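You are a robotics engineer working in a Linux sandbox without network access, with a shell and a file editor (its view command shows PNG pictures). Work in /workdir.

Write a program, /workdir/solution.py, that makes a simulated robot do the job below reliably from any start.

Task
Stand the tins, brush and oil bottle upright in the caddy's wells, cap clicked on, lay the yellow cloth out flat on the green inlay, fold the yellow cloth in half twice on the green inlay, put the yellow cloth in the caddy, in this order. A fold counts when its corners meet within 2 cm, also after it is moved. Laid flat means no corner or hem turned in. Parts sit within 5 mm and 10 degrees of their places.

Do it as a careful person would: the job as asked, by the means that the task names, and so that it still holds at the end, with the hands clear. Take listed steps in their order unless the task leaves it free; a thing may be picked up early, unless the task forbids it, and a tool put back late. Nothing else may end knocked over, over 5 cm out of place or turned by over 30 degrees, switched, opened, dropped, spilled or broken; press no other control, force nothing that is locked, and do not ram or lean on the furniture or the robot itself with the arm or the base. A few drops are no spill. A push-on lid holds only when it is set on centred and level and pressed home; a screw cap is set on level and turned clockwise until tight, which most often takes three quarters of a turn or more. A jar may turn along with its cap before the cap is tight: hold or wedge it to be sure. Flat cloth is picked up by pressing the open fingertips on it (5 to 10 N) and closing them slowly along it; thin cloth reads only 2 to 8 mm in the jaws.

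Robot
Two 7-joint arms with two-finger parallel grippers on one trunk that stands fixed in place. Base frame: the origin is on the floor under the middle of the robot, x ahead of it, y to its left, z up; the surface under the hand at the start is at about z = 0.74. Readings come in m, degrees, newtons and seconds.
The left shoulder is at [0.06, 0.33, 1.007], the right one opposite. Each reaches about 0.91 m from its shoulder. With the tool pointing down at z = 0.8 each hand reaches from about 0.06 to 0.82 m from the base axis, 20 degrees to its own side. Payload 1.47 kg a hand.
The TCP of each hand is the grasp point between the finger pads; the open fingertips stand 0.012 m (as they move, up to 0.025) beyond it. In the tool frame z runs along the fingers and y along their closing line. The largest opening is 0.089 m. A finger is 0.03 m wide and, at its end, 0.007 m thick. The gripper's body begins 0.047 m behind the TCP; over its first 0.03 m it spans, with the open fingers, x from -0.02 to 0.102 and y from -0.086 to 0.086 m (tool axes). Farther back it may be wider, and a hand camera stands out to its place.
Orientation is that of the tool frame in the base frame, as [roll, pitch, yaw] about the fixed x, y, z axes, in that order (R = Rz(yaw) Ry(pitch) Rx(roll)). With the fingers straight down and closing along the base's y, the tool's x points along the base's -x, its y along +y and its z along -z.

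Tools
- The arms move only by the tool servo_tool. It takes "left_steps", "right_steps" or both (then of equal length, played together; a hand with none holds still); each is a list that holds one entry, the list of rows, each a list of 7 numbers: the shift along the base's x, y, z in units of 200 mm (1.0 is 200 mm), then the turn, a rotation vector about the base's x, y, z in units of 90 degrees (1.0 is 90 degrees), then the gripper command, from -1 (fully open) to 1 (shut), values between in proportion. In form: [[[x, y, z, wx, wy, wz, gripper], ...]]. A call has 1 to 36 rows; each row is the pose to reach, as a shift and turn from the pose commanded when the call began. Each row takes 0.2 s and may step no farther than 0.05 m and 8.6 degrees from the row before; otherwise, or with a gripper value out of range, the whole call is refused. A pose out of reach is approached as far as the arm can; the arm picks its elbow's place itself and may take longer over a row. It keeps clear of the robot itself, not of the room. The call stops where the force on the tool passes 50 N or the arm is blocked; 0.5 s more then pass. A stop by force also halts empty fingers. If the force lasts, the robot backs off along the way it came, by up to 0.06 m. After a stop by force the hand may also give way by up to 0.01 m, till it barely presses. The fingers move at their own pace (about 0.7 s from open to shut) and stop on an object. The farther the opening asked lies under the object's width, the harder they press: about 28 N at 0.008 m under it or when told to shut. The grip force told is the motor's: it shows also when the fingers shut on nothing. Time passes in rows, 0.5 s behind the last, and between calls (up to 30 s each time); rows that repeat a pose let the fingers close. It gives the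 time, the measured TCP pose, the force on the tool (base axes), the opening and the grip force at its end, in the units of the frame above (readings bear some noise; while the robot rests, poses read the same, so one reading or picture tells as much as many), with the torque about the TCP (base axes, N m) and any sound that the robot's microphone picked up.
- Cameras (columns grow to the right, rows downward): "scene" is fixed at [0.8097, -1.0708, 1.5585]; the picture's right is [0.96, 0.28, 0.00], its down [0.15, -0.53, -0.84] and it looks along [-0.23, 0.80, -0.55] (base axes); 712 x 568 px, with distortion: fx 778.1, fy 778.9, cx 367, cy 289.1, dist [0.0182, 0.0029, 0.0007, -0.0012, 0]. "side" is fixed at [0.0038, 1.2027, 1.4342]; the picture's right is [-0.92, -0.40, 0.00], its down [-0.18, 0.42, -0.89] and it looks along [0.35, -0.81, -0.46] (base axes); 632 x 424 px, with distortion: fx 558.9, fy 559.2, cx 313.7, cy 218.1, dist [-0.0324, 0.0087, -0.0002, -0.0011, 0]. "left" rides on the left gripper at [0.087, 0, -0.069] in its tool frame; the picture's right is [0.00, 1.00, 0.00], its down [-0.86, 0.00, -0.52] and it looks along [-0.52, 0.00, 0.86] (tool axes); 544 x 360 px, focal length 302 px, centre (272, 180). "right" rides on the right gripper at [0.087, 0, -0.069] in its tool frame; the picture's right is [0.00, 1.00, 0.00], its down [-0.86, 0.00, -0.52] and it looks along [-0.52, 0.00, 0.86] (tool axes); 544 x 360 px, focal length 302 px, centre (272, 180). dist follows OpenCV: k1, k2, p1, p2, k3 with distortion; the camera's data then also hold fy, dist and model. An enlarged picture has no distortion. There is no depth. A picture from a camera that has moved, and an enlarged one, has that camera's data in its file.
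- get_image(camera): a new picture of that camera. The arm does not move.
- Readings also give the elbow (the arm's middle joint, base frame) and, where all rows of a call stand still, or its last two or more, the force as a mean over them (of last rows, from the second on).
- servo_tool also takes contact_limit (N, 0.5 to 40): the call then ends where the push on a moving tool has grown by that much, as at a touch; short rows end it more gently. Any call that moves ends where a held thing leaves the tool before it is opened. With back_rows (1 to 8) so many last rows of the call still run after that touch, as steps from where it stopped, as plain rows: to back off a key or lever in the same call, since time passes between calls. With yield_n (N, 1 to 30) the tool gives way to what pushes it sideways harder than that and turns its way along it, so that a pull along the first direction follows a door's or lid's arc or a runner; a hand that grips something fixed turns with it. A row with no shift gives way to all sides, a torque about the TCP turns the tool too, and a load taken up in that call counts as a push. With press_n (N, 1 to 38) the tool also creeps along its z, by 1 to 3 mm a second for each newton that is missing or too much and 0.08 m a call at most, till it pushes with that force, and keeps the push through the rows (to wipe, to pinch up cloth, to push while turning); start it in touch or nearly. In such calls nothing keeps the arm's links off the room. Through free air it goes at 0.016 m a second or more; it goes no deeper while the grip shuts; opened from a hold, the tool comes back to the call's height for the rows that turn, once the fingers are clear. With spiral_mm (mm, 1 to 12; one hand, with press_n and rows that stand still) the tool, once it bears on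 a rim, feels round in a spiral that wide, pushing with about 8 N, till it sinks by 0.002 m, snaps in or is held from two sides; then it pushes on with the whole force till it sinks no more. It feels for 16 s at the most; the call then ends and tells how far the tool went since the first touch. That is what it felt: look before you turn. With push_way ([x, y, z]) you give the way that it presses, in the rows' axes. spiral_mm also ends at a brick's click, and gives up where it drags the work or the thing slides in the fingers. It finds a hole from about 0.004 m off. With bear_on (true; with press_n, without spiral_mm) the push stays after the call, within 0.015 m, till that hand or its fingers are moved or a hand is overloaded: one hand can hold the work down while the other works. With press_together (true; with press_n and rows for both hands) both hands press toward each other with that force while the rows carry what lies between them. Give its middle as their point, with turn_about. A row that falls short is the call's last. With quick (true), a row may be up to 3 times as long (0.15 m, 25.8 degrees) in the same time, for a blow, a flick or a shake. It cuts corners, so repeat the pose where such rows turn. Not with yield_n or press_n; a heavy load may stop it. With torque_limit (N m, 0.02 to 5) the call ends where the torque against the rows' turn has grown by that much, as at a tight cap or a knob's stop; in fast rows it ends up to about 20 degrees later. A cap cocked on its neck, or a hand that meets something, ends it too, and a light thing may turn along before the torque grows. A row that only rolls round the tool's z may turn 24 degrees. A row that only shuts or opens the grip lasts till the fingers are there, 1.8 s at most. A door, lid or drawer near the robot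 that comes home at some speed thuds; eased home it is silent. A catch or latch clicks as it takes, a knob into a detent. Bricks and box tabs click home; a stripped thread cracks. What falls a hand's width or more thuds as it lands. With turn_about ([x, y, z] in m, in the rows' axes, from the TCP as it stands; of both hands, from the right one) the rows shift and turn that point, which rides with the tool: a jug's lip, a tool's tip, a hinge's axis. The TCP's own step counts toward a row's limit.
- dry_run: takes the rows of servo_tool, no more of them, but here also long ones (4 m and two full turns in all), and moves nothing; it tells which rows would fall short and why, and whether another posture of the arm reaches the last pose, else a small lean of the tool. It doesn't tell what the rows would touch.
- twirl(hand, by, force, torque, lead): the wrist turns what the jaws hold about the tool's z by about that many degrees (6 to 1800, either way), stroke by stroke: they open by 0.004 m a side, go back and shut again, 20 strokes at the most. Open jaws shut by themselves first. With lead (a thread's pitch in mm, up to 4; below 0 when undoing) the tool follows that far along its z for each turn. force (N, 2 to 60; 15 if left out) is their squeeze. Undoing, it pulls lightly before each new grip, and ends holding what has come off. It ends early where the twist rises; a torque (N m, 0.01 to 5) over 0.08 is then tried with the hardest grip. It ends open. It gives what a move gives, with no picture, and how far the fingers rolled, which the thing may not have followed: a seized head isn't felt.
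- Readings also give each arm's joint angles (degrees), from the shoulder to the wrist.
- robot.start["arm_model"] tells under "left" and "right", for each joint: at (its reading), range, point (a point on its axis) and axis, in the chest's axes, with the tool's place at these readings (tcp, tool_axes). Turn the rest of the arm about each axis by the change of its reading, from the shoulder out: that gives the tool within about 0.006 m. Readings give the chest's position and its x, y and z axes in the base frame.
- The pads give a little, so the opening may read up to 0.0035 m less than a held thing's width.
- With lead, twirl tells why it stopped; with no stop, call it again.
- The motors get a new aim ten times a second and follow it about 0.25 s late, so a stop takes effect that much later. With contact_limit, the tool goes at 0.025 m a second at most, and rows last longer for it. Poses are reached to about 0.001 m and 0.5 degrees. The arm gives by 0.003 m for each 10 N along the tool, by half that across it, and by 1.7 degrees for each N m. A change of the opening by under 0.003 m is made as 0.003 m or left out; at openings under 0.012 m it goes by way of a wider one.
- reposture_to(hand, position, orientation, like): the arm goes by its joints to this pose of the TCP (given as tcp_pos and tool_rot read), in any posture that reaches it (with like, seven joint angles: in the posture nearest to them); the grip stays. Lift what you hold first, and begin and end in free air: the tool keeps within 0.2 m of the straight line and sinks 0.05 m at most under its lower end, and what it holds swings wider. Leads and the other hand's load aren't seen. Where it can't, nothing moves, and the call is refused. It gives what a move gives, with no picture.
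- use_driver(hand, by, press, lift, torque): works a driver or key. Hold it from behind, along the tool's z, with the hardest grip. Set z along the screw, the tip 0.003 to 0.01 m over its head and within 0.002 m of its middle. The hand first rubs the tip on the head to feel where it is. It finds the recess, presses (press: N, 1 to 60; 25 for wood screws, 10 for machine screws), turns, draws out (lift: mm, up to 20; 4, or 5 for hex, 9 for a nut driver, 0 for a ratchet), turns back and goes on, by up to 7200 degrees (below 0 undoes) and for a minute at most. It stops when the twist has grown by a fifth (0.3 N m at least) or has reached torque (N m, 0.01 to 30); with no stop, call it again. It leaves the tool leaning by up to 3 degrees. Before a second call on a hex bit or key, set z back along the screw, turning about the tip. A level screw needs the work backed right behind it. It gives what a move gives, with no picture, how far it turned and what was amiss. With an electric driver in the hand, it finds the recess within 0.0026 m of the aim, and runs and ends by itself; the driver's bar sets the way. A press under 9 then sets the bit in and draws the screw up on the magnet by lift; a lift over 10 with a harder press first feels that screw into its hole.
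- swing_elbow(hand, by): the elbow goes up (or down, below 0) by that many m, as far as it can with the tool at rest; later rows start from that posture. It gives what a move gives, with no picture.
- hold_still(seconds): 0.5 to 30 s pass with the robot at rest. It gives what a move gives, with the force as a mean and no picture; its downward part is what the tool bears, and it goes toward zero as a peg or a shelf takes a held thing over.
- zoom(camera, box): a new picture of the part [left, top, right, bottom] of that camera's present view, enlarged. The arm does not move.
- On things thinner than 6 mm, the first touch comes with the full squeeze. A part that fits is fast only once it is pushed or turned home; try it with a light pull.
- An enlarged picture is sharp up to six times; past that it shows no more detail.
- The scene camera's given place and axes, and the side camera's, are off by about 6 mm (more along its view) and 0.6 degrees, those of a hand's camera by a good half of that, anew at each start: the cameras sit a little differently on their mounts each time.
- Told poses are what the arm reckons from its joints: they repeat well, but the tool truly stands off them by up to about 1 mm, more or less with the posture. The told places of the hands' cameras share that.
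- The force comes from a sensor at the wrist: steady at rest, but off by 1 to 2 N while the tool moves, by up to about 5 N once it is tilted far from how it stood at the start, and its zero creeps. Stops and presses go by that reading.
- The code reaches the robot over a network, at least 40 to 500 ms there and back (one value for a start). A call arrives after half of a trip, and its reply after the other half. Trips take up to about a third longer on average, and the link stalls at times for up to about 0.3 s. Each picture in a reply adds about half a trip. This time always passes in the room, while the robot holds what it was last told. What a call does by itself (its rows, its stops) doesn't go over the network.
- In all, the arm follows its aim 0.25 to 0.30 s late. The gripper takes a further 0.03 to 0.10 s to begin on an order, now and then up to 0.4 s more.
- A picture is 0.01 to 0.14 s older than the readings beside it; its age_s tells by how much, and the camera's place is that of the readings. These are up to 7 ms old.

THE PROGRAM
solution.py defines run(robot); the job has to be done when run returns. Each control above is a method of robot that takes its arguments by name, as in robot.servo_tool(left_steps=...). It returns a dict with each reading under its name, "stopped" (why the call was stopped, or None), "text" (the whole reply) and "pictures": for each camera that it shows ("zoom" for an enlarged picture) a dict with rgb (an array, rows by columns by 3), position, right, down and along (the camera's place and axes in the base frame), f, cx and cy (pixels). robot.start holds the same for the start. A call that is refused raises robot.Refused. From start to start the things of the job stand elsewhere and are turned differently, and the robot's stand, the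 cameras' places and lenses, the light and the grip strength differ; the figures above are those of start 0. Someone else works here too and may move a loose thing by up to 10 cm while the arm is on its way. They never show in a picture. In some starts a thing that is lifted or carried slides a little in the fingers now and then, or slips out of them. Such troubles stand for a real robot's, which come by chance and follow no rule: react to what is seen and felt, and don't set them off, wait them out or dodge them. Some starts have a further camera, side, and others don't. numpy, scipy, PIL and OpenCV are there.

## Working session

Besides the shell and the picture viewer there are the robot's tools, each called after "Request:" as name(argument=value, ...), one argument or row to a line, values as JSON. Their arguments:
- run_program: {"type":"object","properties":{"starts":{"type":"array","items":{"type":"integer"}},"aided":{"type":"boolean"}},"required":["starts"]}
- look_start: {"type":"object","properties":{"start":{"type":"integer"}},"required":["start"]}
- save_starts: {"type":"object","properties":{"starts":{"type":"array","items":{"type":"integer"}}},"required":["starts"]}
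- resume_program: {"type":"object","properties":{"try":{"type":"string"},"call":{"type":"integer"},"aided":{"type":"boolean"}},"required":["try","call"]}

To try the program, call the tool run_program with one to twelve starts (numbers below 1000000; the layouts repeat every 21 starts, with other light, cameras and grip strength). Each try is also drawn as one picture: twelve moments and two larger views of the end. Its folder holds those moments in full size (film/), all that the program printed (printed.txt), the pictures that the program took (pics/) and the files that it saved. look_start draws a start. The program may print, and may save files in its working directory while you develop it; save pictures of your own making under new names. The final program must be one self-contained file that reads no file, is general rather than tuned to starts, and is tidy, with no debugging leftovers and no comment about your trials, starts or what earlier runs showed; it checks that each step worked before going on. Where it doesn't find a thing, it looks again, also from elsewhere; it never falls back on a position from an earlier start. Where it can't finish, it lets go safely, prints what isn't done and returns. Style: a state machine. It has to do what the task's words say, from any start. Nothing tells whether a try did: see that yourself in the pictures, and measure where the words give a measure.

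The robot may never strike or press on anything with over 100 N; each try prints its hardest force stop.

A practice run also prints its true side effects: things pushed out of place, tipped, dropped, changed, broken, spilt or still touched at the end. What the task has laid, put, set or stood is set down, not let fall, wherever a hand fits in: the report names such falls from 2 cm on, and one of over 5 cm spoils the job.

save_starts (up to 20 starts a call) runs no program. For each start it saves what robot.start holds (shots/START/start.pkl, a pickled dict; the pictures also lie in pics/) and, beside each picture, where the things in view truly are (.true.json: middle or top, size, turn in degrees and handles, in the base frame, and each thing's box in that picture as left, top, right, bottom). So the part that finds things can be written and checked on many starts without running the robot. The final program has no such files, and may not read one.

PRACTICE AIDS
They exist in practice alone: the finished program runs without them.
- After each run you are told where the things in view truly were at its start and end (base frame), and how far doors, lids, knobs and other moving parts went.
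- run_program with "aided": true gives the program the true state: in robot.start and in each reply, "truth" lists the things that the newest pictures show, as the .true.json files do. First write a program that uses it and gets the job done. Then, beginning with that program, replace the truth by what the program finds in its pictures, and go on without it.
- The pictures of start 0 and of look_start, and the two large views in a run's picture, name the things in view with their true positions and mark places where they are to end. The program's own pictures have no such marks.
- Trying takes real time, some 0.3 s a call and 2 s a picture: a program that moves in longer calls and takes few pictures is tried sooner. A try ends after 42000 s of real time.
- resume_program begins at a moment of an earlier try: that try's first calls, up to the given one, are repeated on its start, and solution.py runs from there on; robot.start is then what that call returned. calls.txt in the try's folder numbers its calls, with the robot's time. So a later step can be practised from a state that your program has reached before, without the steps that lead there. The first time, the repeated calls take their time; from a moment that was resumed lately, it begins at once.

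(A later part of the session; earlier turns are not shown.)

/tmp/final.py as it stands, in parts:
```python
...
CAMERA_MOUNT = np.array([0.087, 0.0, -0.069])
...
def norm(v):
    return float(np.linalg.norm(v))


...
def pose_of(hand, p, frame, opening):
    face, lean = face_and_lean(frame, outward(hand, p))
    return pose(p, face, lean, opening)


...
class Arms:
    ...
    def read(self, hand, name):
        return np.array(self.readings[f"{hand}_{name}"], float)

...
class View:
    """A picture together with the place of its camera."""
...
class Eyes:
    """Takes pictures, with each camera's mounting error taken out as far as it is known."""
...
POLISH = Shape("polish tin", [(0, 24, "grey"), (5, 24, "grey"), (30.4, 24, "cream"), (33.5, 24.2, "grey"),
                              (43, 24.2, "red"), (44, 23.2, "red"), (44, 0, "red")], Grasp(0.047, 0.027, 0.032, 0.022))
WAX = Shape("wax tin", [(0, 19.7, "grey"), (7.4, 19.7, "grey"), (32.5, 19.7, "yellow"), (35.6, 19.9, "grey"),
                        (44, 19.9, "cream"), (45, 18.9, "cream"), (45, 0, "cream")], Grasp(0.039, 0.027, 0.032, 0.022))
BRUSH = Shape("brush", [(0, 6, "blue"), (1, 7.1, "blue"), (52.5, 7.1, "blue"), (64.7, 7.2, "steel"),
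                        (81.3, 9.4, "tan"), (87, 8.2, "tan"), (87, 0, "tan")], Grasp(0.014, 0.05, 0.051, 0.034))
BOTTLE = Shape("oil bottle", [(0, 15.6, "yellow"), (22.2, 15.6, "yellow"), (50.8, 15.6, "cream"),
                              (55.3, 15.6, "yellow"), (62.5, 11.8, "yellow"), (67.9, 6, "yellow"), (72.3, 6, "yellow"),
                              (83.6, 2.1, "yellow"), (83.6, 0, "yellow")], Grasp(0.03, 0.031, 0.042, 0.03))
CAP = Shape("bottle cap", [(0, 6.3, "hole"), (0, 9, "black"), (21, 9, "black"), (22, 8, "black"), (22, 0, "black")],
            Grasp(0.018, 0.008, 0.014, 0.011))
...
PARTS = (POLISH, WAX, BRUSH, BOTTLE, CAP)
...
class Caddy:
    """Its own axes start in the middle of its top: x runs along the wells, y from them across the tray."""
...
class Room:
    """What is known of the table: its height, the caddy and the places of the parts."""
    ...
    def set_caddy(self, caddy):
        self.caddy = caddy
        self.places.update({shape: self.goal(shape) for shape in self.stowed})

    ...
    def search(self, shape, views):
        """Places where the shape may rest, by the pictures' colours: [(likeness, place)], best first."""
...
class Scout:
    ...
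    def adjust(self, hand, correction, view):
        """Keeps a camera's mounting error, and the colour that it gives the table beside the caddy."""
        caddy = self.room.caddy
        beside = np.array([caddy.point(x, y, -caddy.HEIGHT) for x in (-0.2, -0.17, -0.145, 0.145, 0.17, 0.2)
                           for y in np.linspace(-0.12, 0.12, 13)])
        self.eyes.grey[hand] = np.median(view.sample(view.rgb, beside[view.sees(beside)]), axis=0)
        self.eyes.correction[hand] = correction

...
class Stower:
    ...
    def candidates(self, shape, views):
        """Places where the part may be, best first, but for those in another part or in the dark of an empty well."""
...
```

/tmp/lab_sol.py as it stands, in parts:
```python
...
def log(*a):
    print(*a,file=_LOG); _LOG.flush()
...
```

```bash
cd /workdir; cat src/20_camera.py; ls runs/120_start88/pics | tail -5; grep -n 'get_image\|zoom\|=====' runs/120_start88/log.txt | tail -24; grep -n 'get_image\|zoom\|=====' runs/120_start82/log.txt | tail -14; ls runs/120_start82/pics | tail -5
```

```text
# ----------------------------------------------------------------------------
# Pictures
# ----------------------------------------------------------------------------

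class View:
    """A picture together with the place of its camera."""

    def __init__(self, picture, tool=None, correction=None, grey=None):
        self.rgb = np.ascontiguousarray(picture["rgb"])
        self.grey = usual_grey(self.rgb) if grey is None else grey
        self.position = np.array(picture["position"], float)
        self.axes = np.array([picture["right"], picture["down"], picture["along"]], float).T
        self.focal = np.array([picture["f"], picture.get("fy", picture["f"])], float)
        self.centre = np.array([picture["cx"], picture["cy"]], float) - 0.5
        self.distortion = np.array(picture.get("dist", np.zeros(5)), float)
        self.tool = tool
        self.told = self.position, self.axes
        if correction is not None:
            self.correct(correction)

    def correct(self, correction):
        """Applies a shift and a turn, both in the camera's own axes, to its told place."""
        position, frame = self.told
        self.position = position + frame @ correction[:3]
        self.axes = frame @ Rotation.from_rotvec(correction[3:6]).as_matrix()

    def project(self, points):
        local = (np.asarray(points, float) - self.position) @ self.axes
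        xy = local[..., :2] / np.maximum(local[..., 2:], 1e-4)
        if self.distortion.any():
            k1, k2, p1, p2, k3 = self.distortion
            x, y = np.clip(xy[..., 0], -1.2, 1.2), np.clip(xy[..., 1], -1.2, 1.2)
            r2 = x * x + y * y
            radial = 1 + r2 * (k1 + r2 * (k2 + r2 * k3))
            xy = np.stack([x * radial + 2 * p1 * x * y + p2 * (r2 + 2 * x * x),
                           y * radial + p1 * (r2 + 2 * y * y) + 2 * p2 * x * y], -1)
        return xy * self.focal + self.centre

    def rays(self, pixels):
        xy = (np.asarray(pixels, float) - self.centre) / self.focal
        if self.distortion.any():
            xy = cv2.undistortPoints(xy.reshape(-1, 1, 2), np.eye(3), self.distortion).reshape(xy.shape)
        return np.concatenate([xy, np.ones_like(xy[..., :1])], -1) @ self.axes.T

    def on_level(self, pixels, z):
        """Where the pixels' rays meet the height z."""
        rays = self.rays(pixels)
        return self.position + rays * ((z - self.position[2]) / np.minimum(rays[..., 2:], -1e-3))

    def shows(self, points, margin=0):
        u = self.project(points)
        height, width = self.rgb.shape[:2]
        return ((u[..., 0] > margin) & (u[..., 0] < width - 1 - margin)
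                & (u[..., 1] > margin) & (u[..., 1] < height - 1 - margin))

    def sees(self, points):
        """Which points are in the picture and not behind the camera's own fingers."""
        return self.shows(points, 3) & (self.sample(self.clear, points) > 0.99)

    def sample(self, image, points):
        """The values of an image of this view's size where the points appear."""
        u = np.clip(self.project(points), -9, 9999).astype(np.float32)
        if u.ndim == 2:
            u = np.vstack([u, [(0, 0)]]).astype(np.float32)[None]
            return cv2.remap(image, u, None, cv2.INTER_LINEAR)[0, :-1]
        return cv2.remap(image, u, None, cv2.INTER_LINEAR)

    def tones(self):
        return cv2.GaussianBlur(self.rgb.astype(np.float32), (0, 0), 0.9) / np.float32(self.rgb.mean() + 10)

    def colours(self):
        """How far each pixel is of each named colour (0 to 1), with the table's colour taken as grey."""
        r, g, b, light = shares(self.rgb * (100 / self.grey))
        light = light / 100
        plain = ramp(np.abs(r - g), 0.07, 0.04) * ramp(np.abs(r - b - 0.02), 0.1, 0.06)
        glaring = ramp(self.rgb[..., 0].astype(np.float32), 240, 252) * ramp(r - b, 0.03, 0.08)
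        maps = {"red": ramp(r - g, 0.15, 0.25),
                "yellow": np.maximum(ramp(r - b, 0.1, 0.2) * ramp(r - g, -0.02, 0.03), glaring) * ramp(r - g, 0.22, 0.16),
                "cream": plain * ramp(light + 8 * (r - b), 1.45, 1.95),
                "black": plain * ramp(light, 0.75, 0.5),
                "steel": plain * ramp(light, 0.5, 0.8),
                "tan": ramp(r - b, 0.05, 0.1) * ramp(r - b, 0.28, 0.22) * ramp(r - g, 0.0, 0.03),
                "blue": ramp(b - r, 0.12, 0.2) * ramp(b - g, 0.05, 0.11),
                "teal": ramp(b - r, 0.06, 0.11) * ramp(g - r, 0.04, 0.08) * ramp(b - g, 0.08, 0.05),
                "green": ramp(g - r, 0.03, 0.08) * ramp(g - b, 0.015, 0.045)}
        return {name: (image * self.clear).astype(np.float32) for name, image in maps.items()}

    def clear(self):
        """1 in the picture, but 0 where a hand camera's own fingers may hide the room."""
        mask = np.zeros(self.rgb.shape[:2], np.uint8)
        if self.tool is not None:
            half, tip = self.tool[6] / 2, tip_length(self.tool[6])
            for s in (-1, 1):
                for ys, zs in (((half - 0.003, half + 0.014), (tip + 0.002, -0.03)),
                               ((half - 0.003, half + 0.035), (tip - 0.036, -0.055))):
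                    box = np.array([(x, s * y, z) for x in (-0.018, 0.018) for y in ys for z in zs])
                    u = self.project(self.tool[:3] + box @ axes(self.tool).T)
                    cv2.fillConvexPoly(mask, cv2.convexHull(np.round(u).astype(np.int32)), 1)
        return 1 - cv2.dilate(mask, disc(1)).astype(np.float32)


class Plan:
    """A level grid on the table onto which pictures are laid; its rows run along x, its columns along y."""

    def __init__(self, low, high, cell):
        self.low, self.cell = np.array(low, float), cell
        self.shape = tuple(np.round((np.array(high) - self.low) / cell).astype(int))

    def points(self, z):
        i, j = np.indices(self.shape)
        return np.stack([self.low[0] + i * self.cell, self.low[1] + j * self.cell, np.full(self.shape, z)], -1)

    def place(self, index):
        return self.low + np.asarray(index, float) * self.cell

    def index(self, xy):
        return (np.asarray(xy, float)[..., :2] - self.low) / self.cell

    def value(self, image, xy):
        index = np.moveaxis(np.atleast_2d(self.index(xy)), -1, 0)
        return ndimage.map_coordinates(np.asarray(image, np.float32), index, order=1)

    def lay(self, view, z):
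        """The picture laid onto the height z, and where it is valid."""
        points = self.points(z)
        return view.sample(view.rgb, points), view.sees(points)


class Eyes:
    """Takes pictures, with each camera's mounting error taken out as far as it is known."""

    def __init__(self, arms):
        self.arms = arms
        self.correction = {}
        self.grey = {}

    def view(self, camera, picture):
        tool = moved(self.arms.pose(camera), opening=self.arms.width(camera)) if camera in HANDS else None
        return View(picture, tool, self.correction.get(camera), self.grey.get(camera))

    def look(self, camera):
        return self.view(camera, self.arms.call("get_image", camera=camera)["pictures"][camera])

    def zoom(self, camera, whole, points):
        """An enlarged picture of the part of the view `whole` that holds the points."""
        height, width = whole.rgb.shape[:2]
        u = whole.project(points)
        size = np.clip(max(np.ptp(u[:, 0]) / width, np.ptp(u[:, 1]) / height), 1 / 6, 1)
        half = size * np.array([width, height]) / 2
        middle = np.clip((u.min(0) + u.max(0)) / 2, half, np.array([width, height]) - half)
        box = [int(round(v)) for v in (*(middle - half), *(middle + half))]
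        return self.view(camera, self.arms.call("zoom", camera=camera, box=box)["pictures"]["zoom"])


def viewing(target, distance, face=0.0, slant=0.0, opening=WIDE):
    """The hand pose whose camera looks at the target; with no slant it looks straight down,
    with a positive one it stands off to the camera's side of the hand."""
    q = pose((0, 0, 0), face, 31.1 - slant, opening)
    frame = axes(q)
    along = frame @ np.array([-0.517, 0.0, 0.856])
    q[:3] = np.asarray(target, float) - distance * along - frame @ CAMERA_MOUNT
    return q


def shares(rgb, blur=0.8):
    """Each colour's share of a pixel's brightness, and that brightness."""
    image = cv2.GaussianBlur(rgb.astype(np.float32), (0, 0), blur) if blur else rgb.astype(np.float32)
    total = image.sum(-1) + 6
    return image[..., 0] / total, image[..., 1] / total, image[..., 2] / total, total / 3


def ramp(x, low, high):
    return np.clip((x - low) / (high - low), 0, 1)


def usual_grey(rgb):
    """The middle colour of a picture's paler, nearly colourless pixels."""
    r, g, b, light = shares(rgb)
    tint = np.abs(r - g) + np.abs(b - g) + (light < np.percentile(light, 30))
    return np.maximum(np.median(rgb[tint <= np.percentile(tint, 25)], axis=0), 1.0)


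def pieces(mask, least=1):
    """The connected pieces of a mask, largest first."""
    count, labels, stats, _ = cv2.connectedComponentsWithStats(mask.astype(np.uint8))
    order = sorted(range(1, count), key=lambda k: -stats[k, cv2.CC_STAT_AREA])
    return [labels == k for k in order[:12] if stats[k, cv2.CC_STAT_AREA] >= least]


def disc(radius):
    return cv2.getStructuringElement(cv2.MORPH_ELLIPSE, (2 * radius + 1, 2 * radius + 1))


def opened(mask, radius):
    return cv2.morphologyEx(mask.astype(np.uint8), cv2.MORPH_OPEN, disc(radius)) > 0


def closed(mask, radius):
    return cv2.morphologyEx(mask.astype(np.uint8), cv2.MORPH_CLOSE, disc(radius)) > 0


def outline(mask):
    """The outer border of a mask as (row, column) points."""
    borders, _ = cv2.findContours(mask.astype(np.uint8), cv2.RETR_EXTERNAL, cv2.CHAIN_APPROX_NONE)
    return max(borders, key=len)[:, 0, ::-1].astype(float)
246_right.png
248_right.json
248_right.png
250_right.json
250_right.png
426:#184 zoom t=None real0 {'camera': 'right', 'box': [116, 121, 273, 225]}
430:===== search_part wax tin 184
433:#186 get_image t=None real0 {'camera': 'right'}
437:#188 get_image t=None real0 {'camera': 'right'}
442:===== locate_part wax tin 188
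444:#190 get_image t=None real0 {'camera': 'right'}
445:#191 zoom t=None real0 {'camera': 'right', 'box': [198, 152, 339, 245]}
448:===== take_part wax tin 191
452:#194 get_image t=None real1 {'camera': 'right'}
453:#195 zoom t=None real0 {'camera': 'right', 'box': [141, 117, 409, 294]}
458:===== search_part wax tin 197
461:#199 get_image t=None real0 {'camera': 'right'}
468:#202 get_image t=None real0 {'camera': 'right'}
473:===== locate_part wax tin 202
475:#204 get_image t=None real0 {'camera': 'right'}
477:#206 get_image t=None real0 {'camera': 'right'}
478:#207 zoom t=None real0 {'camera': 'right', 'box': [210, 186, 359, 284]}
482:===== search_part wax tin 207
485:#209 get_image t=None real0 {'camera': 'right'}
489:#211 get_image t=None real0 {'camera': 'right'}
494:===== locate_part wax tin 211
496:#213 get_image t=None real0 {'camera': 'right'}
498:#215 get_image t=None real0 {'camera': 'right'}
500:===== finish wax tin 215
526:#282 get_image t=None real0 {'camera': 'right'}
530:#284 get_image t=None real1 {'camera': 'right'}
532:===== locate_part bottle cap 284
537:===== search_part bottle cap 287
540:#289 get_image t=None real1 {'camera': 'right'}
544:#291 get_image t=None real1 {'camera': 'right'}
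546:===== locate_part bottle cap 291
548:#293 get_image t=None real0 {'camera': 'right'}
550:===== search_part bottle cap 293
553:#295 get_image t=None real0 {'camera': 'right'}
557:#297 get_image t=None real1 {'camera': 'right'}
559:===== locate_part bottle cap 297
561:#299 get_image t=None real0 {'camera': 'right'}
563:===== finish bottle cap 299
340_right.png
342_right.json
342_right.png
344_right.json
344_right.png
```

```bash
cd /workdir; python3 - <<'E'
from PIL import Image
import glob,numpy as np
rows=[]
for s in (88,82):
    fs=sorted(glob.glob(f'runs/120_start{s}/pics/*_right.png'))[-6:]
    print(fs)
    ims=[np.array(Image.open(f).convert('RGB')) for f in fs]
    rows+= [np.hstack(ims[:3]),np.hstack(ims[3:])]
Image.fromarray(np.vstack(rows)).save('/tmp/m.png')
E
head -30 runs/120_start88/log.txt | grep -v '^#' | cut -c1-200;  grep -v '^#' runs/120_start82/log.txt | grep -v posture| grep -n 'survey\|=====\|TROUBLE\|locate' | head -60 | cut -c1-200
```

```text
['runs/120_start88/pics/238_right.png', 'runs/120_start88/pics/241_right.png', 'runs/120_start88/pics/244_right.png', 'runs/120_start88/pics/246_right.png', 'runs/120_start88/pics/248_right.png', 'runs/120_start88/pics/250_right.png']
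['runs/120_start82/pics/334_right.png', 'runs/120_start82/pics/336_right.png', 'runs/120_start82/pics/338_right.png', 'runs/120_start82/pics/340_right.png', 'runs/120_start82/pics/342_right.png', 'runs/120_start82/pics/344_right.png']
===== get_ready None 0
   posture left [ -5.6 -33.7  -2.6 128.7  -1.6  85.2  -8.1] [-0.059  0.321  1.28 ] -0.01
   posture right [ -51.1   -5.9   34.9  101.6   33.3   92.6 -108.1] [ 0.0909 -0.3211  1.303 ] 0.015
   posture right [-57.1 -26.1  39.5 118.6  46.6  72.3 -74.3] [ 0.0379 -0.2341  1.2879] 0.091
   UNWIND right [-57.1 -26.1  39.5 118.6  46.6  72.3 -74.3]
   UNWOUND right [ 19.9 -21.  -21.7 121.5  17.5  57.5 -53.8]
   posture right [  2.8 -40.8  16.6 137.6   1.6  52.1  18.1] [-0.094  -0.3219  1.262 ] 0.066
   UNWIND right [  2.8 -40.8  16.6 137.6   1.6  52.1  18.1]
   UNWOUND right [ 22.7 -38.6   2.  137.2 -13.9  53.5  30.4]
   posture right [  4.1 -42.9  12.8 136.2 -18.9  70.4  63.8] [-0.103  -0.3301  1.2562] 0.058
   UNWIND right [  4.1 -42.9  12.8 136.2 -18.9  70.4  63.8]
   UNWOUND right [ 15.9 -41.6   5.1 135.6 -25.7  73.3  69.9]
1:===== get_ready None 0
3:===== next_part None 12
4:===== search_part polish tin 12
10:   survey 1 polish tin [(np.float64(0.8), [0.464, -0.137, 0.762])]
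11:   survey 1 wax tin [(np.float64(0.77), [0.46, -0.286, 0.763])]
12:   survey 1 brush [(np.float64(0.77), [0.46, -0.003, 0.748])]
13:   survey 1 oil bottle [(np.float64(0.59), [0.472, -0.216, 0.782])]
14:   survey 1 bottle cap [(np.float64(0.52), [0.208, -0.046, 0.749])]
15:===== locate_part polish tin 19
16:   locate polish tin [ 0.4645 -0.1368  0.7621] [-0. -0.  1.] 1.0 0.98
18:===== take_part polish tin 22
21:===== carry_part polish tin 28
25:===== put_part polish tin 31
27:===== check_part polish tin 35
31:===== next_part polish tin 38
32:===== locate_part wax tin 38
33:   locate wax tin [ 0.4605 -0.2872  0.7626] [0. 0. 1.] 1.0 0.63
35:===== take_part wax tin 41
38:===== carry_part wax tin 47
42:===== put_part wax tin 50
44:===== check_part wax tin 54
48:===== next_part wax tin 57
49:===== locate_part brush 57
50:   locate brush [ 0.4602 -0.0029  0.7484] [ 1.   -0.02  0.03] 0.92 0.92
52:===== take_part brush 60
55:===== carry_part brush 66
59:===== put_part brush 69
61:===== locate_part brush 73
62:   locate brush [ 0.646  -0.1377  0.7534] [ 0.02 -1.    0.03] 0.92 0.89
64:===== take_part brush 76
67:===== carry_part brush 83
71:===== put_part brush 86
73:===== check_part brush 90
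77:===== next_part brush 93
78:===== locate_part oil bottle 93
79:   locate oil bottle [ 0.4726 -0.2166  0.7819] [-0. -0.  1.] 0.99 0.77
81:===== take_part oil bottle 96
84:===== carry_part oil bottle 102
88:===== put_part oil bottle 105
91:===== check_part oil bottle 112
95:===== next_part oil bottle 115
96:===== locate_part bottle cap 115
97:TROUBLE the bottle cap or a thing near it is not where it was seen
98:===== search_part bottle cap 117
101:   survey 1 bottle cap [(np.float64(0.49), [0.201, -0.035, 0.749])]
102:   survey 2 bottle cap [(np.float64(0.42), [0.198, -0.178, 0.749])]
103:   survey 3 bottle cap [(np.float64(0.43), [0.195, 0.283, 0.749])]
104:   survey 4 bottle cap [(np.float64(0.43), [0.195, 0.283, 0.749])]
105:   survey 5 bottle cap [(np.float64(0.11), [0.677, 0.018, 0.749])]
106:===== locate_part bottle cap 151
107:TROUBLE the bottle cap or a thing near it is not where it was seen
108:===== search_part bottle cap 153
110:   survey 1 bottle cap [(np.float64(0.5), [0.209, -0.047, 0.749])]
111:   survey 2 bottle cap [(np.float64(0.52), [0.207, -0.05, 0.749])]
112:===== locate_part bottle cap 159
113:TROUBLE the bottle cap or a thing near it is not where it was seen
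114:===== search_part bottle cap 163
116:   survey 1 bottle cap [(np.float64(0.5), [0.206, -0.044, 0.749])]
117:   survey 2 bottle cap [(np.float64(0.41), [0.185, -0.289, 0.749])]
118:   survey 3 bottle cap [(np.float64(0.53), [0.194, 0.278, 0.749])]
```

View /tmp/m.png

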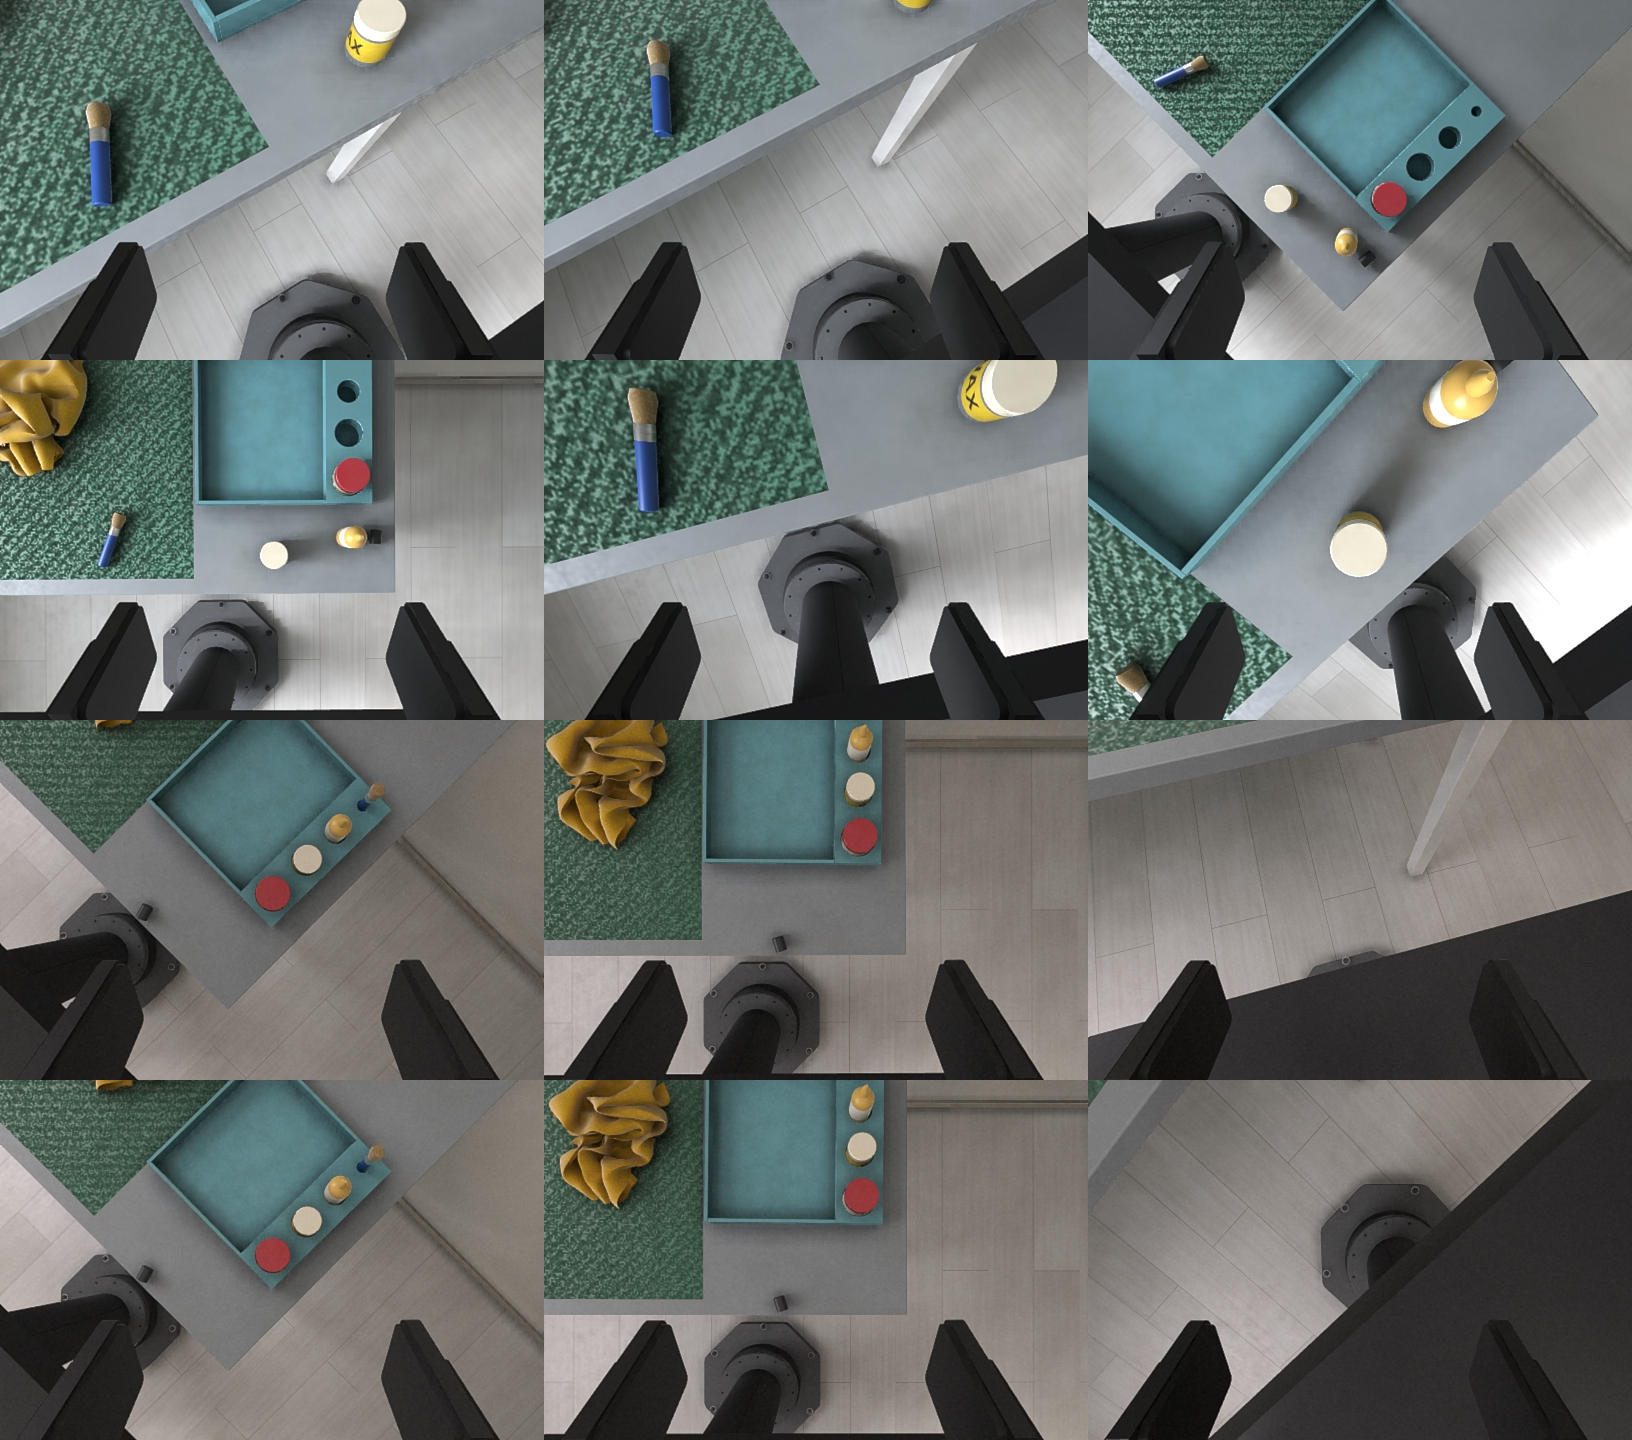

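```bash
cd /workdir; cat runs/120_start88/pics/244_right.json; grep '   caddy \[' runs/120_start88/log.txt runs/120_start82/log.txt -A1 | cut -c1-250; ls dev | tr '\n' ' '; ls runs/120_start88/pics | head -30 | tr '\n' ' '; grep -v '^#' runs/120_start88/log.txt | grep 'survey\|=====\|TROUBLE\|locate\|truth' | head -60 | cut -c1-200
```

```text
{"position": [0.5506, -0.2707, 1.2216], "right": [0.7103, -0.7039, -0.0023], "down": [-0.7039, -0.7103, -0.0034], "along": [0.0007, 0.0041, -1.0], "f": 301.8, "cx": 272.0, "cy": 180.0, "age_s": 0.121}runs/120_start88/log.txt:   caddy [ 0.64841518 -0.21952527  0.76704672] 0.09134427962943248 0.9467592592592593 [-0.00052435 -0.00139919  0.00171701 -0.00286308  0.00183629 -0.00037292]
runs/120_start88/log.txt-===== next_part None 21
--
runs/120_start82/log.txt:   caddy [ 0.64816971 -0.17110751  0.76609179] -0.010591106539927037 0.9874706342991386 [0.00244076 0.00019572 0.00704482 0.00155068 0.00545493 0.002545  ]
runs/120_start82/log.txt-===== next_part None 12
--
runs/120_start82/log.txt:   caddy [ 0.650683   -0.17306484  0.76612973] -0.5499096394792022 0.9286733238231099 []
runs/120_start82/log.txt-#141 servo_tool t=278.2 real2  n18 R[0.4601, -0.2128, 1.0887][-16, 27, 0] F[-0.2, 0.4, 0.1] w0.0888 g0.0
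a.png b.png base0.py cal.py cal2.py cal3.py cloth1.py corr10.pkl corr14.pkl corr17.pkl corr2.pkl corr6.pkl crn.py cz.py deadend.py debug.py e1.py e10.py e2.py e3.py e4.py e5.py e6.py e7.py e8.py e9.py env.py f2.py final.sh final_110.py final_38000.py fitcaddy.py flow.py full.py job.sh jobs.txt kv.py l1.py l2.py l3.py l4.py l5.py l6.py l7.py l8.py lab0.py lab1.py lab18.py lab2.py ld.py lf.py lg.py lh.py li.py lq.py ls.py m1.py m10.py m11.py m12.py m13.py m14.py m15.py m16.py m17.py m2.py m20.py m21.py m22.py m23.py m24.py m25.py m26.py m27.py m28.py m29.py m3.py m30.py m31.py m32.py m33.py m4.py m5.py m6.py m7.py m8.py m9.py ma.py mb.py mc.py md.py mk.sh mont.py old_folder.py old_folder2.py pl1.py res.sh rigid.py rounds.py sheet.py sheets.py shots.py show.py src_109 src_ctx14 src_ctx15 src_ctx16 src_ctx17 src_ctx18 src_ctx19 src_ctx4 st.py t1.py t10.py t11.py t12.py t13.py t14.py t15.py t2.py t3.py t4.py t5.py t6.py t7.py t8.out t8.py t9.py tops.py truth.py variant.txt 000_left.json 000_left.png 000_right.json 000_right.png 000_scene.json 000_scene.png 000_side.json 000_side.png 008_right.json 008_right.png 012_right.json 012_right.png 016_right.json 016_right.png 020_right.json 020_right.png 024_right.json 024_right.png 028_right.json 028_right.png 032_right.json 032_right.png 034_right.json 034_right.png 037_right.json 037_right.png 038_zoom.json 038_zoom.png 042_right.json 042_right.png ===== get_ready None 0
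===== next_part None 21
===== search_part polish tin 21
   survey 1 polish tin [(np.float64(0.81), [0.456, -0.124, 0.763])]
   survey 1 wax tin [(np.float64(0.54), [0.377, -0.062, 0.764])]
   survey 1 brush [(np.float64(0.65), [0.469, 0.048, 0.749])]
   survey 1 oil bottle [(np.float64(0.72), [0.472, -0.318, 0.783])]
   survey 1 bottle cap [(np.float64(0.62), [0.473, -0.362, 0.75])]
===== locate_part polish tin 26
   locate polish tin [ 0.4555 -0.1227  0.763 ] [0. 0. 1.] 0.98 0.99
      vs truth [0.5 1.3 1. ] truth [0.455, -0.124, 0.762] -156.0 0
TROUBLE the polish tin or a thing near it is not where it was seen
===== search_part polish tin 29
   survey 1 polish tin [(np.float64(0.81), [0.456, -0.124, 0.763])]
   survey 1 wax tin [(np.float64(0.54), [0.377, -0.059, 0.764])]
   survey 1 brush [(np.float64(0.64), [0.469, 0.046, 0.749])]
   survey 1 oil bottle [(np.float64(0.72), [0.473, -0.318, 0.783])]
   survey 1 bottle cap [(np.float64(0.64), [0.474, -0.364, 0.75])]
===== locate_part polish tin 35
   locate polish tin [ 0.4557 -0.1226  0.763 ] [-0.  0.  1.] 0.83 0.98
      vs truth [0.7 1.4 1. ] truth [0.455, -0.124, 0.762] -156.0 0
===== take_part polish tin 38
===== carry_part polish tin 44
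TROUBLE the right hand did not arrive (stopped in row 5 (right hand): the held thing left the tool; the commanded pose is now the measured one)
===== search_part polish tin 47
   survey 1 polish tin [(np.float64(0.8), [0.452, -0.121, 0.763])]
   survey 1 wax tin [(np.float64(0.54), [0.38, -0.065, 0.764])]
   survey 1 brush [(np.float64(0.65), [0.469, 0.047, 0.749])]
   survey 1 oil bottle [(np.float64(0.72), [0.473, -0.319, 0.783])]
   survey 1 bottle cap [(np.float64(0.65), [0.474, -0.364, 0.75])]
===== locate_part polish tin 52
   locate polish tin [ 0.4526 -0.1204  0.7631] [-0.  0.  1.] 0.75 0.96
      vs truth [0.6 0.6 1.1] truth [0.452, -0.121, 0.762] -157.0 0
TROUBLE the polish tin or a thing near it is not where it was seen
===== search_part polish tin 55
   survey 1 polish tin [(np.float64(0.8), [0.452, -0.121, 0.763])]
   survey 1 wax tin [(np.float64(0.55), [0.384, -0.069, 0.764])]
   survey 1 brush [(np.float64(0.66), [0.47, 0.046, 0.749])]
   survey 1 oil bottle [(np.float64(0.72), [0.473, -0.318, 0.783])]
   survey 1 bottle cap [(np.float64(0.64), [0.475, -0.363, 0.75])]
===== locate_part polish tin 60
   locate polish tin [ 0.4526 -0.1194  0.763 ] [-0.  0.  1.] 1.0 0.99
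      vs truth [0.6 1.6 1. ] truth [0.452, -0.121, 0.762] -157.0 0
TROUBLE the polish tin or a thing near it is not where it was seen
===== search_part polish tin 63
   survey 1 polish tin [(np.float64(0.81), [0.452, -0.121, 0.763])]
   survey 1 wax tin [(np.float64(0.52), [0.377, -0.058, 0.764])]
   survey 1 brush [(np.float64(0.65), [0.47, 0.047, 0.749])]
   survey 1 oil bottle [(np.float64(0.72), [0.473, -0.318, 0.783])]
   survey 1 bottle cap [(np.float64(0.61), [0.475, -0.362, 0.75])]
===== locate_part polish tin 68
   locate polish tin [ 0.4522 -0.1195  0.763 ] [-0.  0.  1.] 0.82 0.98
      vs truth [0.2 1.5 1. ] truth [0.452, -0.121, 0.762] -157.0 0
===== take_part polish tin 71
===== carry_part polish tin 77
      vs truth [-0.3 -0.1  1.1] truth [0.559, -0.317, 0.806] -157.0 0
      vs truth [ 0.2 -0.1  0.6] truth [0.559, -0.317, 0.806] -157.0 0
===== put_part polish tin 80
===== check_part polish tin 84
      vs truth [0.5 0.8 1. ] truth [0.561, -0.318, 0.767] -157.0 0
```

```bash
cd /workdir; cat > dev/surv.py <<'E'
"offline: the first survey of each run against the truth"
import sys,time,json,glob,re,os
import importlib.util
from PIL import Image
spec=importlib.util.spec_from_file_location('S','/tmp/final.py'); S=importlib.util.module_from_spec(spec); spec.loader.exec_module(S)
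globals().update(vars(S))
NM={POLISH:'polish tin',WAX:'wax tin',BOTTLE:'oil bottle',CAP:'black bottle cap',BRUSH:'dusting brush'}
def truth(start):
    T={}
    for d in glob.glob('/workdir/shots/*'):
        n=os.path.basename(d)
        if n.isdigit() and int(n)%21==start%21:
            for f in glob.glob(d+'/**/*.true.json',recursive=True):
                t=json.load(open(f)); t=t if isinstance(t,list) else t.get('things',t)
                for x in t: T[x['name']+('T' if 'top' in x else '')]=x
    return T
def load(f,corr=None,grey=None):
    j=json.load(open(f[:-4]+'.json')); j['rgb']=np.array(Image.open(f).convert('RGB'))
    r,d,a=(np.array(j[k]) for k in('right','down','along'))
    frame=np.stack([-0.856*d-0.517*a,r,-0.517*d+0.856*a],1)
    tool=pose_of('right',np.array(j['position'])-frame@CAMERA_MOUNT,frame,0.0888)
    return View(j,tool,corr,grey)
def nums(s): return [float(x) for x in re.findall(r'-?\d+\.\d*(?:e[-+]?\d+)?',s)]
def setup(run):
    d='/workdir/runs/'+run; fs=sorted(glob.glob(d+'/pics/*_right.png'))[1:]
    pos=[np.array(json.load(open(f[:-4]+'.json'))['position']) for f in fs]
    l0=[f for f,p in zip(fs,pos) if norm(p-[0.55,-0.27,1.22])<0.02]; l1=[f for f,p in zip(fs,pos) if norm(p-[0.47,-0.2,1.22])<0.02]
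    room=Room(); corr=None
    if os.path.exists(d+'/log.txt'):
        r=nums(re.search(r'   caddy \[[^]]*\][^[]*\[[^]]*\]',open(d+'/log.txt').read()).group(0)); corr=np.array(r[5:11]); room.set_caddy(Caddy(r[:3],r[3])); room.table=r[2]-0.026
    else:
        top=truth(int(run.split('start')[1]))['caddyT']['top']; room.set_caddy(Caddy((top[0],top[1]-0.0325,0.766),0)); corr=np.zeros(6)
    class Sc(Scout): pass
    eyes=Eyes(None); sc=Scout(None,eyes,room); sc.adjust('right',corr,load(l0[0],corr))
    return room,sc,corr,eyes.grey['right'],l0,l1
if __name__=='__main__':
  for run in [os.path.basename(d) for p in sys.argv[1:] for d in sorted(glob.glob('/workdir/runs/'+p))]:
    t0=time.time(); room,sc,corr,grey,l0,l1=setup(run); T=truth(int(run.split('start')[1])); st=Stower(sc)
    k=[f for f in l0 if f<l1[0]][-1]; views=[load(f,corr,grey) for f in (k,l1[0])]; out=''
    for shape in PARTS:
        found=st.candidates(shape,views); c=np.array(T[NM[shape]]['centre'])
        good=[f[0] for f in found if norm((f[1][0]-c)[:2])<0.015]; bad=[f[0] for f in found if norm((f[1][0]-c)[:2])>0.04]
        g,b=max(good,default=0),max(bad,default=0); out+=f' | {shape.name[:6]} {g:.2f} {b:.2f}'+(' **' if g<0.5 or b>g-0.08 else '   ')
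        if found and found[0][0]>0.5: room.places[shape]=found[0][1]
    print(run,out,round(time.time()-t0),flush=True)
E
(python3 dev/surv.py '120_*' '107_*' '104_*' > /tmp/v0.txt & python3 dev/surv.py '109_*' '105_*' '090_*' > /tmp/v1.txt; wait); cat /tmp/v0.txt /tmp/v1.txt
```

```text
(no output)
```

```bash
cd /workdir; sed -i "s/^if __name__=='__main__':/if __file__.endswith('surv.py') or True and sys.argv[0].endswith('surv.py'):/; s/^globals().update(vars(S))/globals().update({k:v for k,v in vars(S).items() if k[:2]!='__'})/" dev/surv.py; sed -i "s/^if __file__.endswith.*/if __name__=='__main__':/" dev/surv.py
(python3 dev/surv.py '120_*' '107_*' '104_*' > /tmp/v0.txt & python3 dev/surv.py '109_*' '105_*' '090_*' > /tmp/v1.txt; wait); cat /tmp/v0.txt /tmp/v1.txt
```

```text
120_start81  | polish 0.83 0.47    | wax ti 0.82 0.43    | brush 0.82 0.00    | oil bo 0.56 0.00    | bottle 0.73 0.00    2
120_start82  | polish 0.80 0.44    | wax ti 0.77 0.44    | brush 0.77 0.27    | oil bo 0.59 0.37    | bottle 0.00 0.52 ** 1
120_start83  | polish 0.72 0.44    | wax ti 0.70 0.50    | brush 0.75 0.15    | oil bo 0.63 0.00    | bottle 0.73 0.00    2
120_start84  | polish 0.82 0.48    | wax ti 0.84 0.50    | brush 0.72 0.19    | oil bo 0.64 0.00    | bottle 0.81 0.00    2
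120_start85  | polish 0.79 0.50    | wax ti 0.87 0.49    | brush 0.69 0.23    | oil bo 0.64 0.34    | bottle 0.65 0.00    2
120_start86  | polish 0.84 0.47    | wax ti 0.82 0.50    | brush 0.75 0.00    | oil bo 0.71 0.00    | bottle 0.78 0.00    2
120_start87  | polish 0.83 0.47    | wax ti 0.79 0.56    | brush 0.73 0.23    | oil bo 0.67 0.00    | bottle 0.39 0.38 ** 2
120_start88  | polish 0.80 0.48    | wax ti 0.83 0.50    | brush 0.73 0.22    | oil bo 0.68 0.00    | bottle 0.66 0.00    2
120_start89  | polish 0.84 0.48    | wax ti 0.82 0.48    | brush 0.83 0.25    | oil bo 0.69 0.00    | bottle 0.76 0.00    2
120_start90  | polish 0.85 0.47    | wax ti 0.82 0.59    | brush 0.75 0.20    | oil bo 0.66 0.36    | bottle 0.44 0.41 ** 2
120_start91  | polish 0.84 0.47    | wax ti 0.83 0.47    | brush 0.73 0.22    | oil bo 0.72 0.00    | bottle 0.77 0.75 ** 2
120_start92  | polish 0.80 0.47    | wax ti 0.82 0.45    | brush 0.70 0.20    | oil bo 0.62 0.00    | bottle 0.81 0.00    2
107_start57  | polish 0.82 0.48    | wax ti 0.85 0.44    | brush 0.84 0.00    | oil bo 0.72 0.00    | bottle 0.69 0.00    1
107_start58  | polish 0.83 0.47    | wax ti 0.81 0.44    | brush 0.71 0.22    | oil bo 0.61 0.00    | bottle 0.69 0.00    1
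107_start59  | polish 0.70 0.37    | wax ti 0.53 0.39    | brush 0.81 0.15    | oil bo 0.62 0.00    | bottle 0.81 0.00    1
107_start60  | polish 0.83 0.47    | wax ti 0.82 0.61    | brush 0.79 0.00    | oil bo 0.61 0.00    | bottle 0.65 0.00    2
107_start61  | polish 0.80 0.46    | wax ti 0.81 0.43    | brush 0.76 0.28    | oil bo 0.68 0.32    | bottle 0.66 0.00    1
107_start62  | polish 0.72 0.44    | wax ti 0.72 0.47    | brush 0.80 0.17    | oil bo 0.62 0.00    | bottle 0.61 0.00    1
107_start63  | polish 0.83 0.48    | wax ti 0.85 0.50    | brush 0.79 0.21    | oil bo 0.64 0.00    | bottle 0.74 0.00    1
107_start64  | polish 0.80 0.46    | wax ti 0.83 0.45    | brush 0.73 0.24    | oil bo 0.64 0.30    | bottle 0.61 0.00    1
107_start65  | polish 0.84 0.48    | wax ti 0.82 0.49    | brush 0.76 0.23    | oil bo 0.68 0.00    | bottle 0.78 0.00    1
107_start66  | polish 0.85 0.46    | wax ti 0.81 0.44    | brush 0.78 0.22    | oil bo 0.66 0.00    | bottle 0.59 0.00    1
107_start67  | polish 0.81 0.49    | wax ti 0.85 0.47    | brush 0.83 0.35    | oil bo 0.63 0.00    | bottle 0.74 0.00    2
107_start68  | polish 0.84 0.48    | wax ti 0.83 0.47    | brush 0.84 0.25    | oil bo 0.68 0.00    | bottle 0.82 0.00    1
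104_start23  | polish 0.83 0.48    | wax ti 0.83 0.48    | brush 0.76 0.21    | oil bo 0.66 0.00    | bottle 0.79 0.00    1
104_start25  | polish 0.81 0.47    | wax ti 0.83 0.47    | brush 0.80 0.22    | oil bo 0.65 0.00    | bottle 0.73 0.00    2
104_start35  | polish 0.80 0.43    | wax ti 0.73 0.46    | brush 0.44 0.00 ** | oil bo 0.53 0.00    | bottle 0.65 0.00    1
104_start36  | polish 0.82 0.49    | wax ti 0.85 0.46    | brush 0.83 0.00    | oil bo 0.69 0.36    | bottle 0.70 0.00    1
104_start37  | polish 0.83 0.47    | wax ti 0.82 0.42    | brush 0.74 0.23    | oil bo 0.59 0.00    | bottle 0.61 0.00    2
104_start38  | polish 0.69 0.43    | wax ti 0.72 0.51    | brush 0.82 0.24    | oil bo 0.59 0.00    | bottle 0.72 0.00    1
104_start39  | polish 0.84 0.47    | wax ti 0.81 0.46    | brush 0.80 0.00    | oil bo 0.70 0.00    | bottle 0.70 0.00    2
104_start40  | polish 0.79 0.44    | wax ti 0.77 0.43    | brush 0.76 0.30    | oil bo 0.65 0.35    | bottle 0.55 0.00    1
104_start41  | polish 0.71 0.44    | wax ti 0.70 0.49    | brush 0.76 0.00    | oil bo 0.62 0.00    | bottle 0.72 0.00    1
104_start42  | polish 0.83 0.48    | wax ti 0.85 0.44    | brush 0.76 0.24    | oil bo 0.64 0.00    | bottle 0.80 0.00    1
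104_start43  | polish 0.80 0.47    | wax ti 0.85 0.47    | brush 0.76 0.24    | oil bo 0.63 0.36    | bottle 0.53 0.52 ** 2
104_start47  | polish 0.84 0.48    | wax ti 0.82 0.55    | brush 0.84 0.25    | oil bo 0.67 0.00    | bottle 0.80 0.00    2
109_start69  | polish 0.81 0.43    | wax ti 0.71 0.45    | brush 0.65 0.00    | oil bo 0.51 0.38    | bottle 0.46 0.00 ** 1
109_start70  | polish 0.83 0.47    | wax ti 0.84 0.47    | brush 0.77 0.18    | oil bo 0.76 0.34    | bottle 0.80 0.00    1
109_start71  | polish 0.78 0.47    | wax ti 0.82 0.47    | brush 0.71 0.22    | oil bo 0.61 0.00    | bottle 0.72 0.00    2
109_start72  | polish 0.74 0.41    | wax ti 0.69 0.47    | brush 0.65 0.00    | oil bo 0.57 0.00    | bottle 0.00 0.22 ** 1
109_start73  | polish 0.73 0.41    | wax ti 0.70 0.42    | brush 0.81 0.00    | oil bo 0.51 0.36    | bottle 0.00 0.32 ** 1
109_start74  | polish 0.83 0.48    | wax ti 0.84 0.54    | brush 0.81 0.48    | oil bo 0.66 0.00    | bottle 0.71 0.00    2
109_start75  | polish 0.76 0.46    | wax ti 0.81 0.40    | brush 0.75 0.00    | oil bo 0.61 0.00    | bottle 0.79 0.00    1
109_start76  | polish 0.79 0.47    | wax ti 0.77 0.46    | brush 0.61 0.31    | oil bo 0.55 0.35    | bottle 0.71 0.00    2
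109_start77  | polish 0.78 0.45    | wax ti 0.72 0.38    | brush 0.50 0.00 ** | oil bo 0.52 0.00    | bottle 0.62 0.00    1
109_start78  | polish 0.83 0.50    | wax ti 0.86 0.48    | brush 0.84 0.17    | oil bo 0.73 0.00    | bottle 0.62 0.00    1
109_start79  | polish 0.82 0.47    | wax ti 0.81 0.43    | brush 0.72 0.19    | oil bo 0.58 0.00    | bottle 0.60 0.00    1
109_start80  | polish 0.70 0.40    | wax ti 0.70 0.39    | brush 0.73 0.00    | oil bo 0.64 0.00    | bottle 0.78 0.00    1
105_start44  | polish 0.83 0.49    | wax ti 0.84 0.57    | brush 0.79 0.00    | oil bo 0.64 0.33    | bottle 0.79 0.00    2
105_start45  | polish 0.84 0.46    | wax ti 0.80 0.44    | brush 0.74 0.22    | oil bo 0.67 0.00    | bottle 0.54 0.57 ** 2
105_start46  | polish 0.80 0.48    | wax ti 0.84 0.47    | brush 0.80 0.35    | oil bo 0.65 0.00    | bottle 0.81 0.00    1
105_start48  | polish 0.84 0.46    | wax ti 0.80 0.41    | brush 0.82 0.15    | oil bo 0.60 0.00    | bottle 0.41 0.33 ** 2
105_start49  | polish 0.84 0.48    | wax ti 0.85 0.46    | brush 0.78 0.00    | oil bo 0.74 0.32    | bottle 0.81 0.00    2
105_start50  | polish 0.79 0.47    | wax ti 0.83 0.45    | brush 0.79 0.19    | oil bo 0.56 0.37    | bottle 0.78 0.00    2
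105_start51  | polish 0.74 0.43    | wax ti 0.67 0.46    | brush 0.71 0.22    | oil bo 0.63 0.44    | bottle 0.67 0.42    1
105_start52  | polish 0.79 0.42    | wax ti 0.62 0.43    | brush 0.82 0.00    | oil bo 0.53 0.00    | bottle 0.00 0.42 ** 1
105_start53  | polish 0.84 0.49    | wax ti 0.85 0.44    | brush 0.81 0.17    | oil bo 0.63 0.00    | bottle 0.67 0.00    2
105_start54  | polish 0.62 0.47    | wax ti 0.82 0.44    | brush 0.73 0.17    | oil bo 0.64 0.00    | bottle 0.71 0.00    1
105_start55  | polish 0.83 0.47    | wax ti 0.80 0.45    | brush 0.59 0.13    | oil bo 0.65 0.33    | bottle 0.75 0.65    2
105_start56  | polish 0.77 0.45    | wax ti 0.76 0.46    | brush 0.51 0.16    | oil bo 0.55 0.00    | bottle 0.56 0.00    1
Traceback (most recent call last):
  File "/workdir/dev/surv.py", line 39, in <module>
    k=[f for f in l0 if f<l1[0]][-1]; views=[load(f,corr,grey) for f in (k,l1[0])]; out=''
                          ~~^^^
IndexError: list index out of range
```

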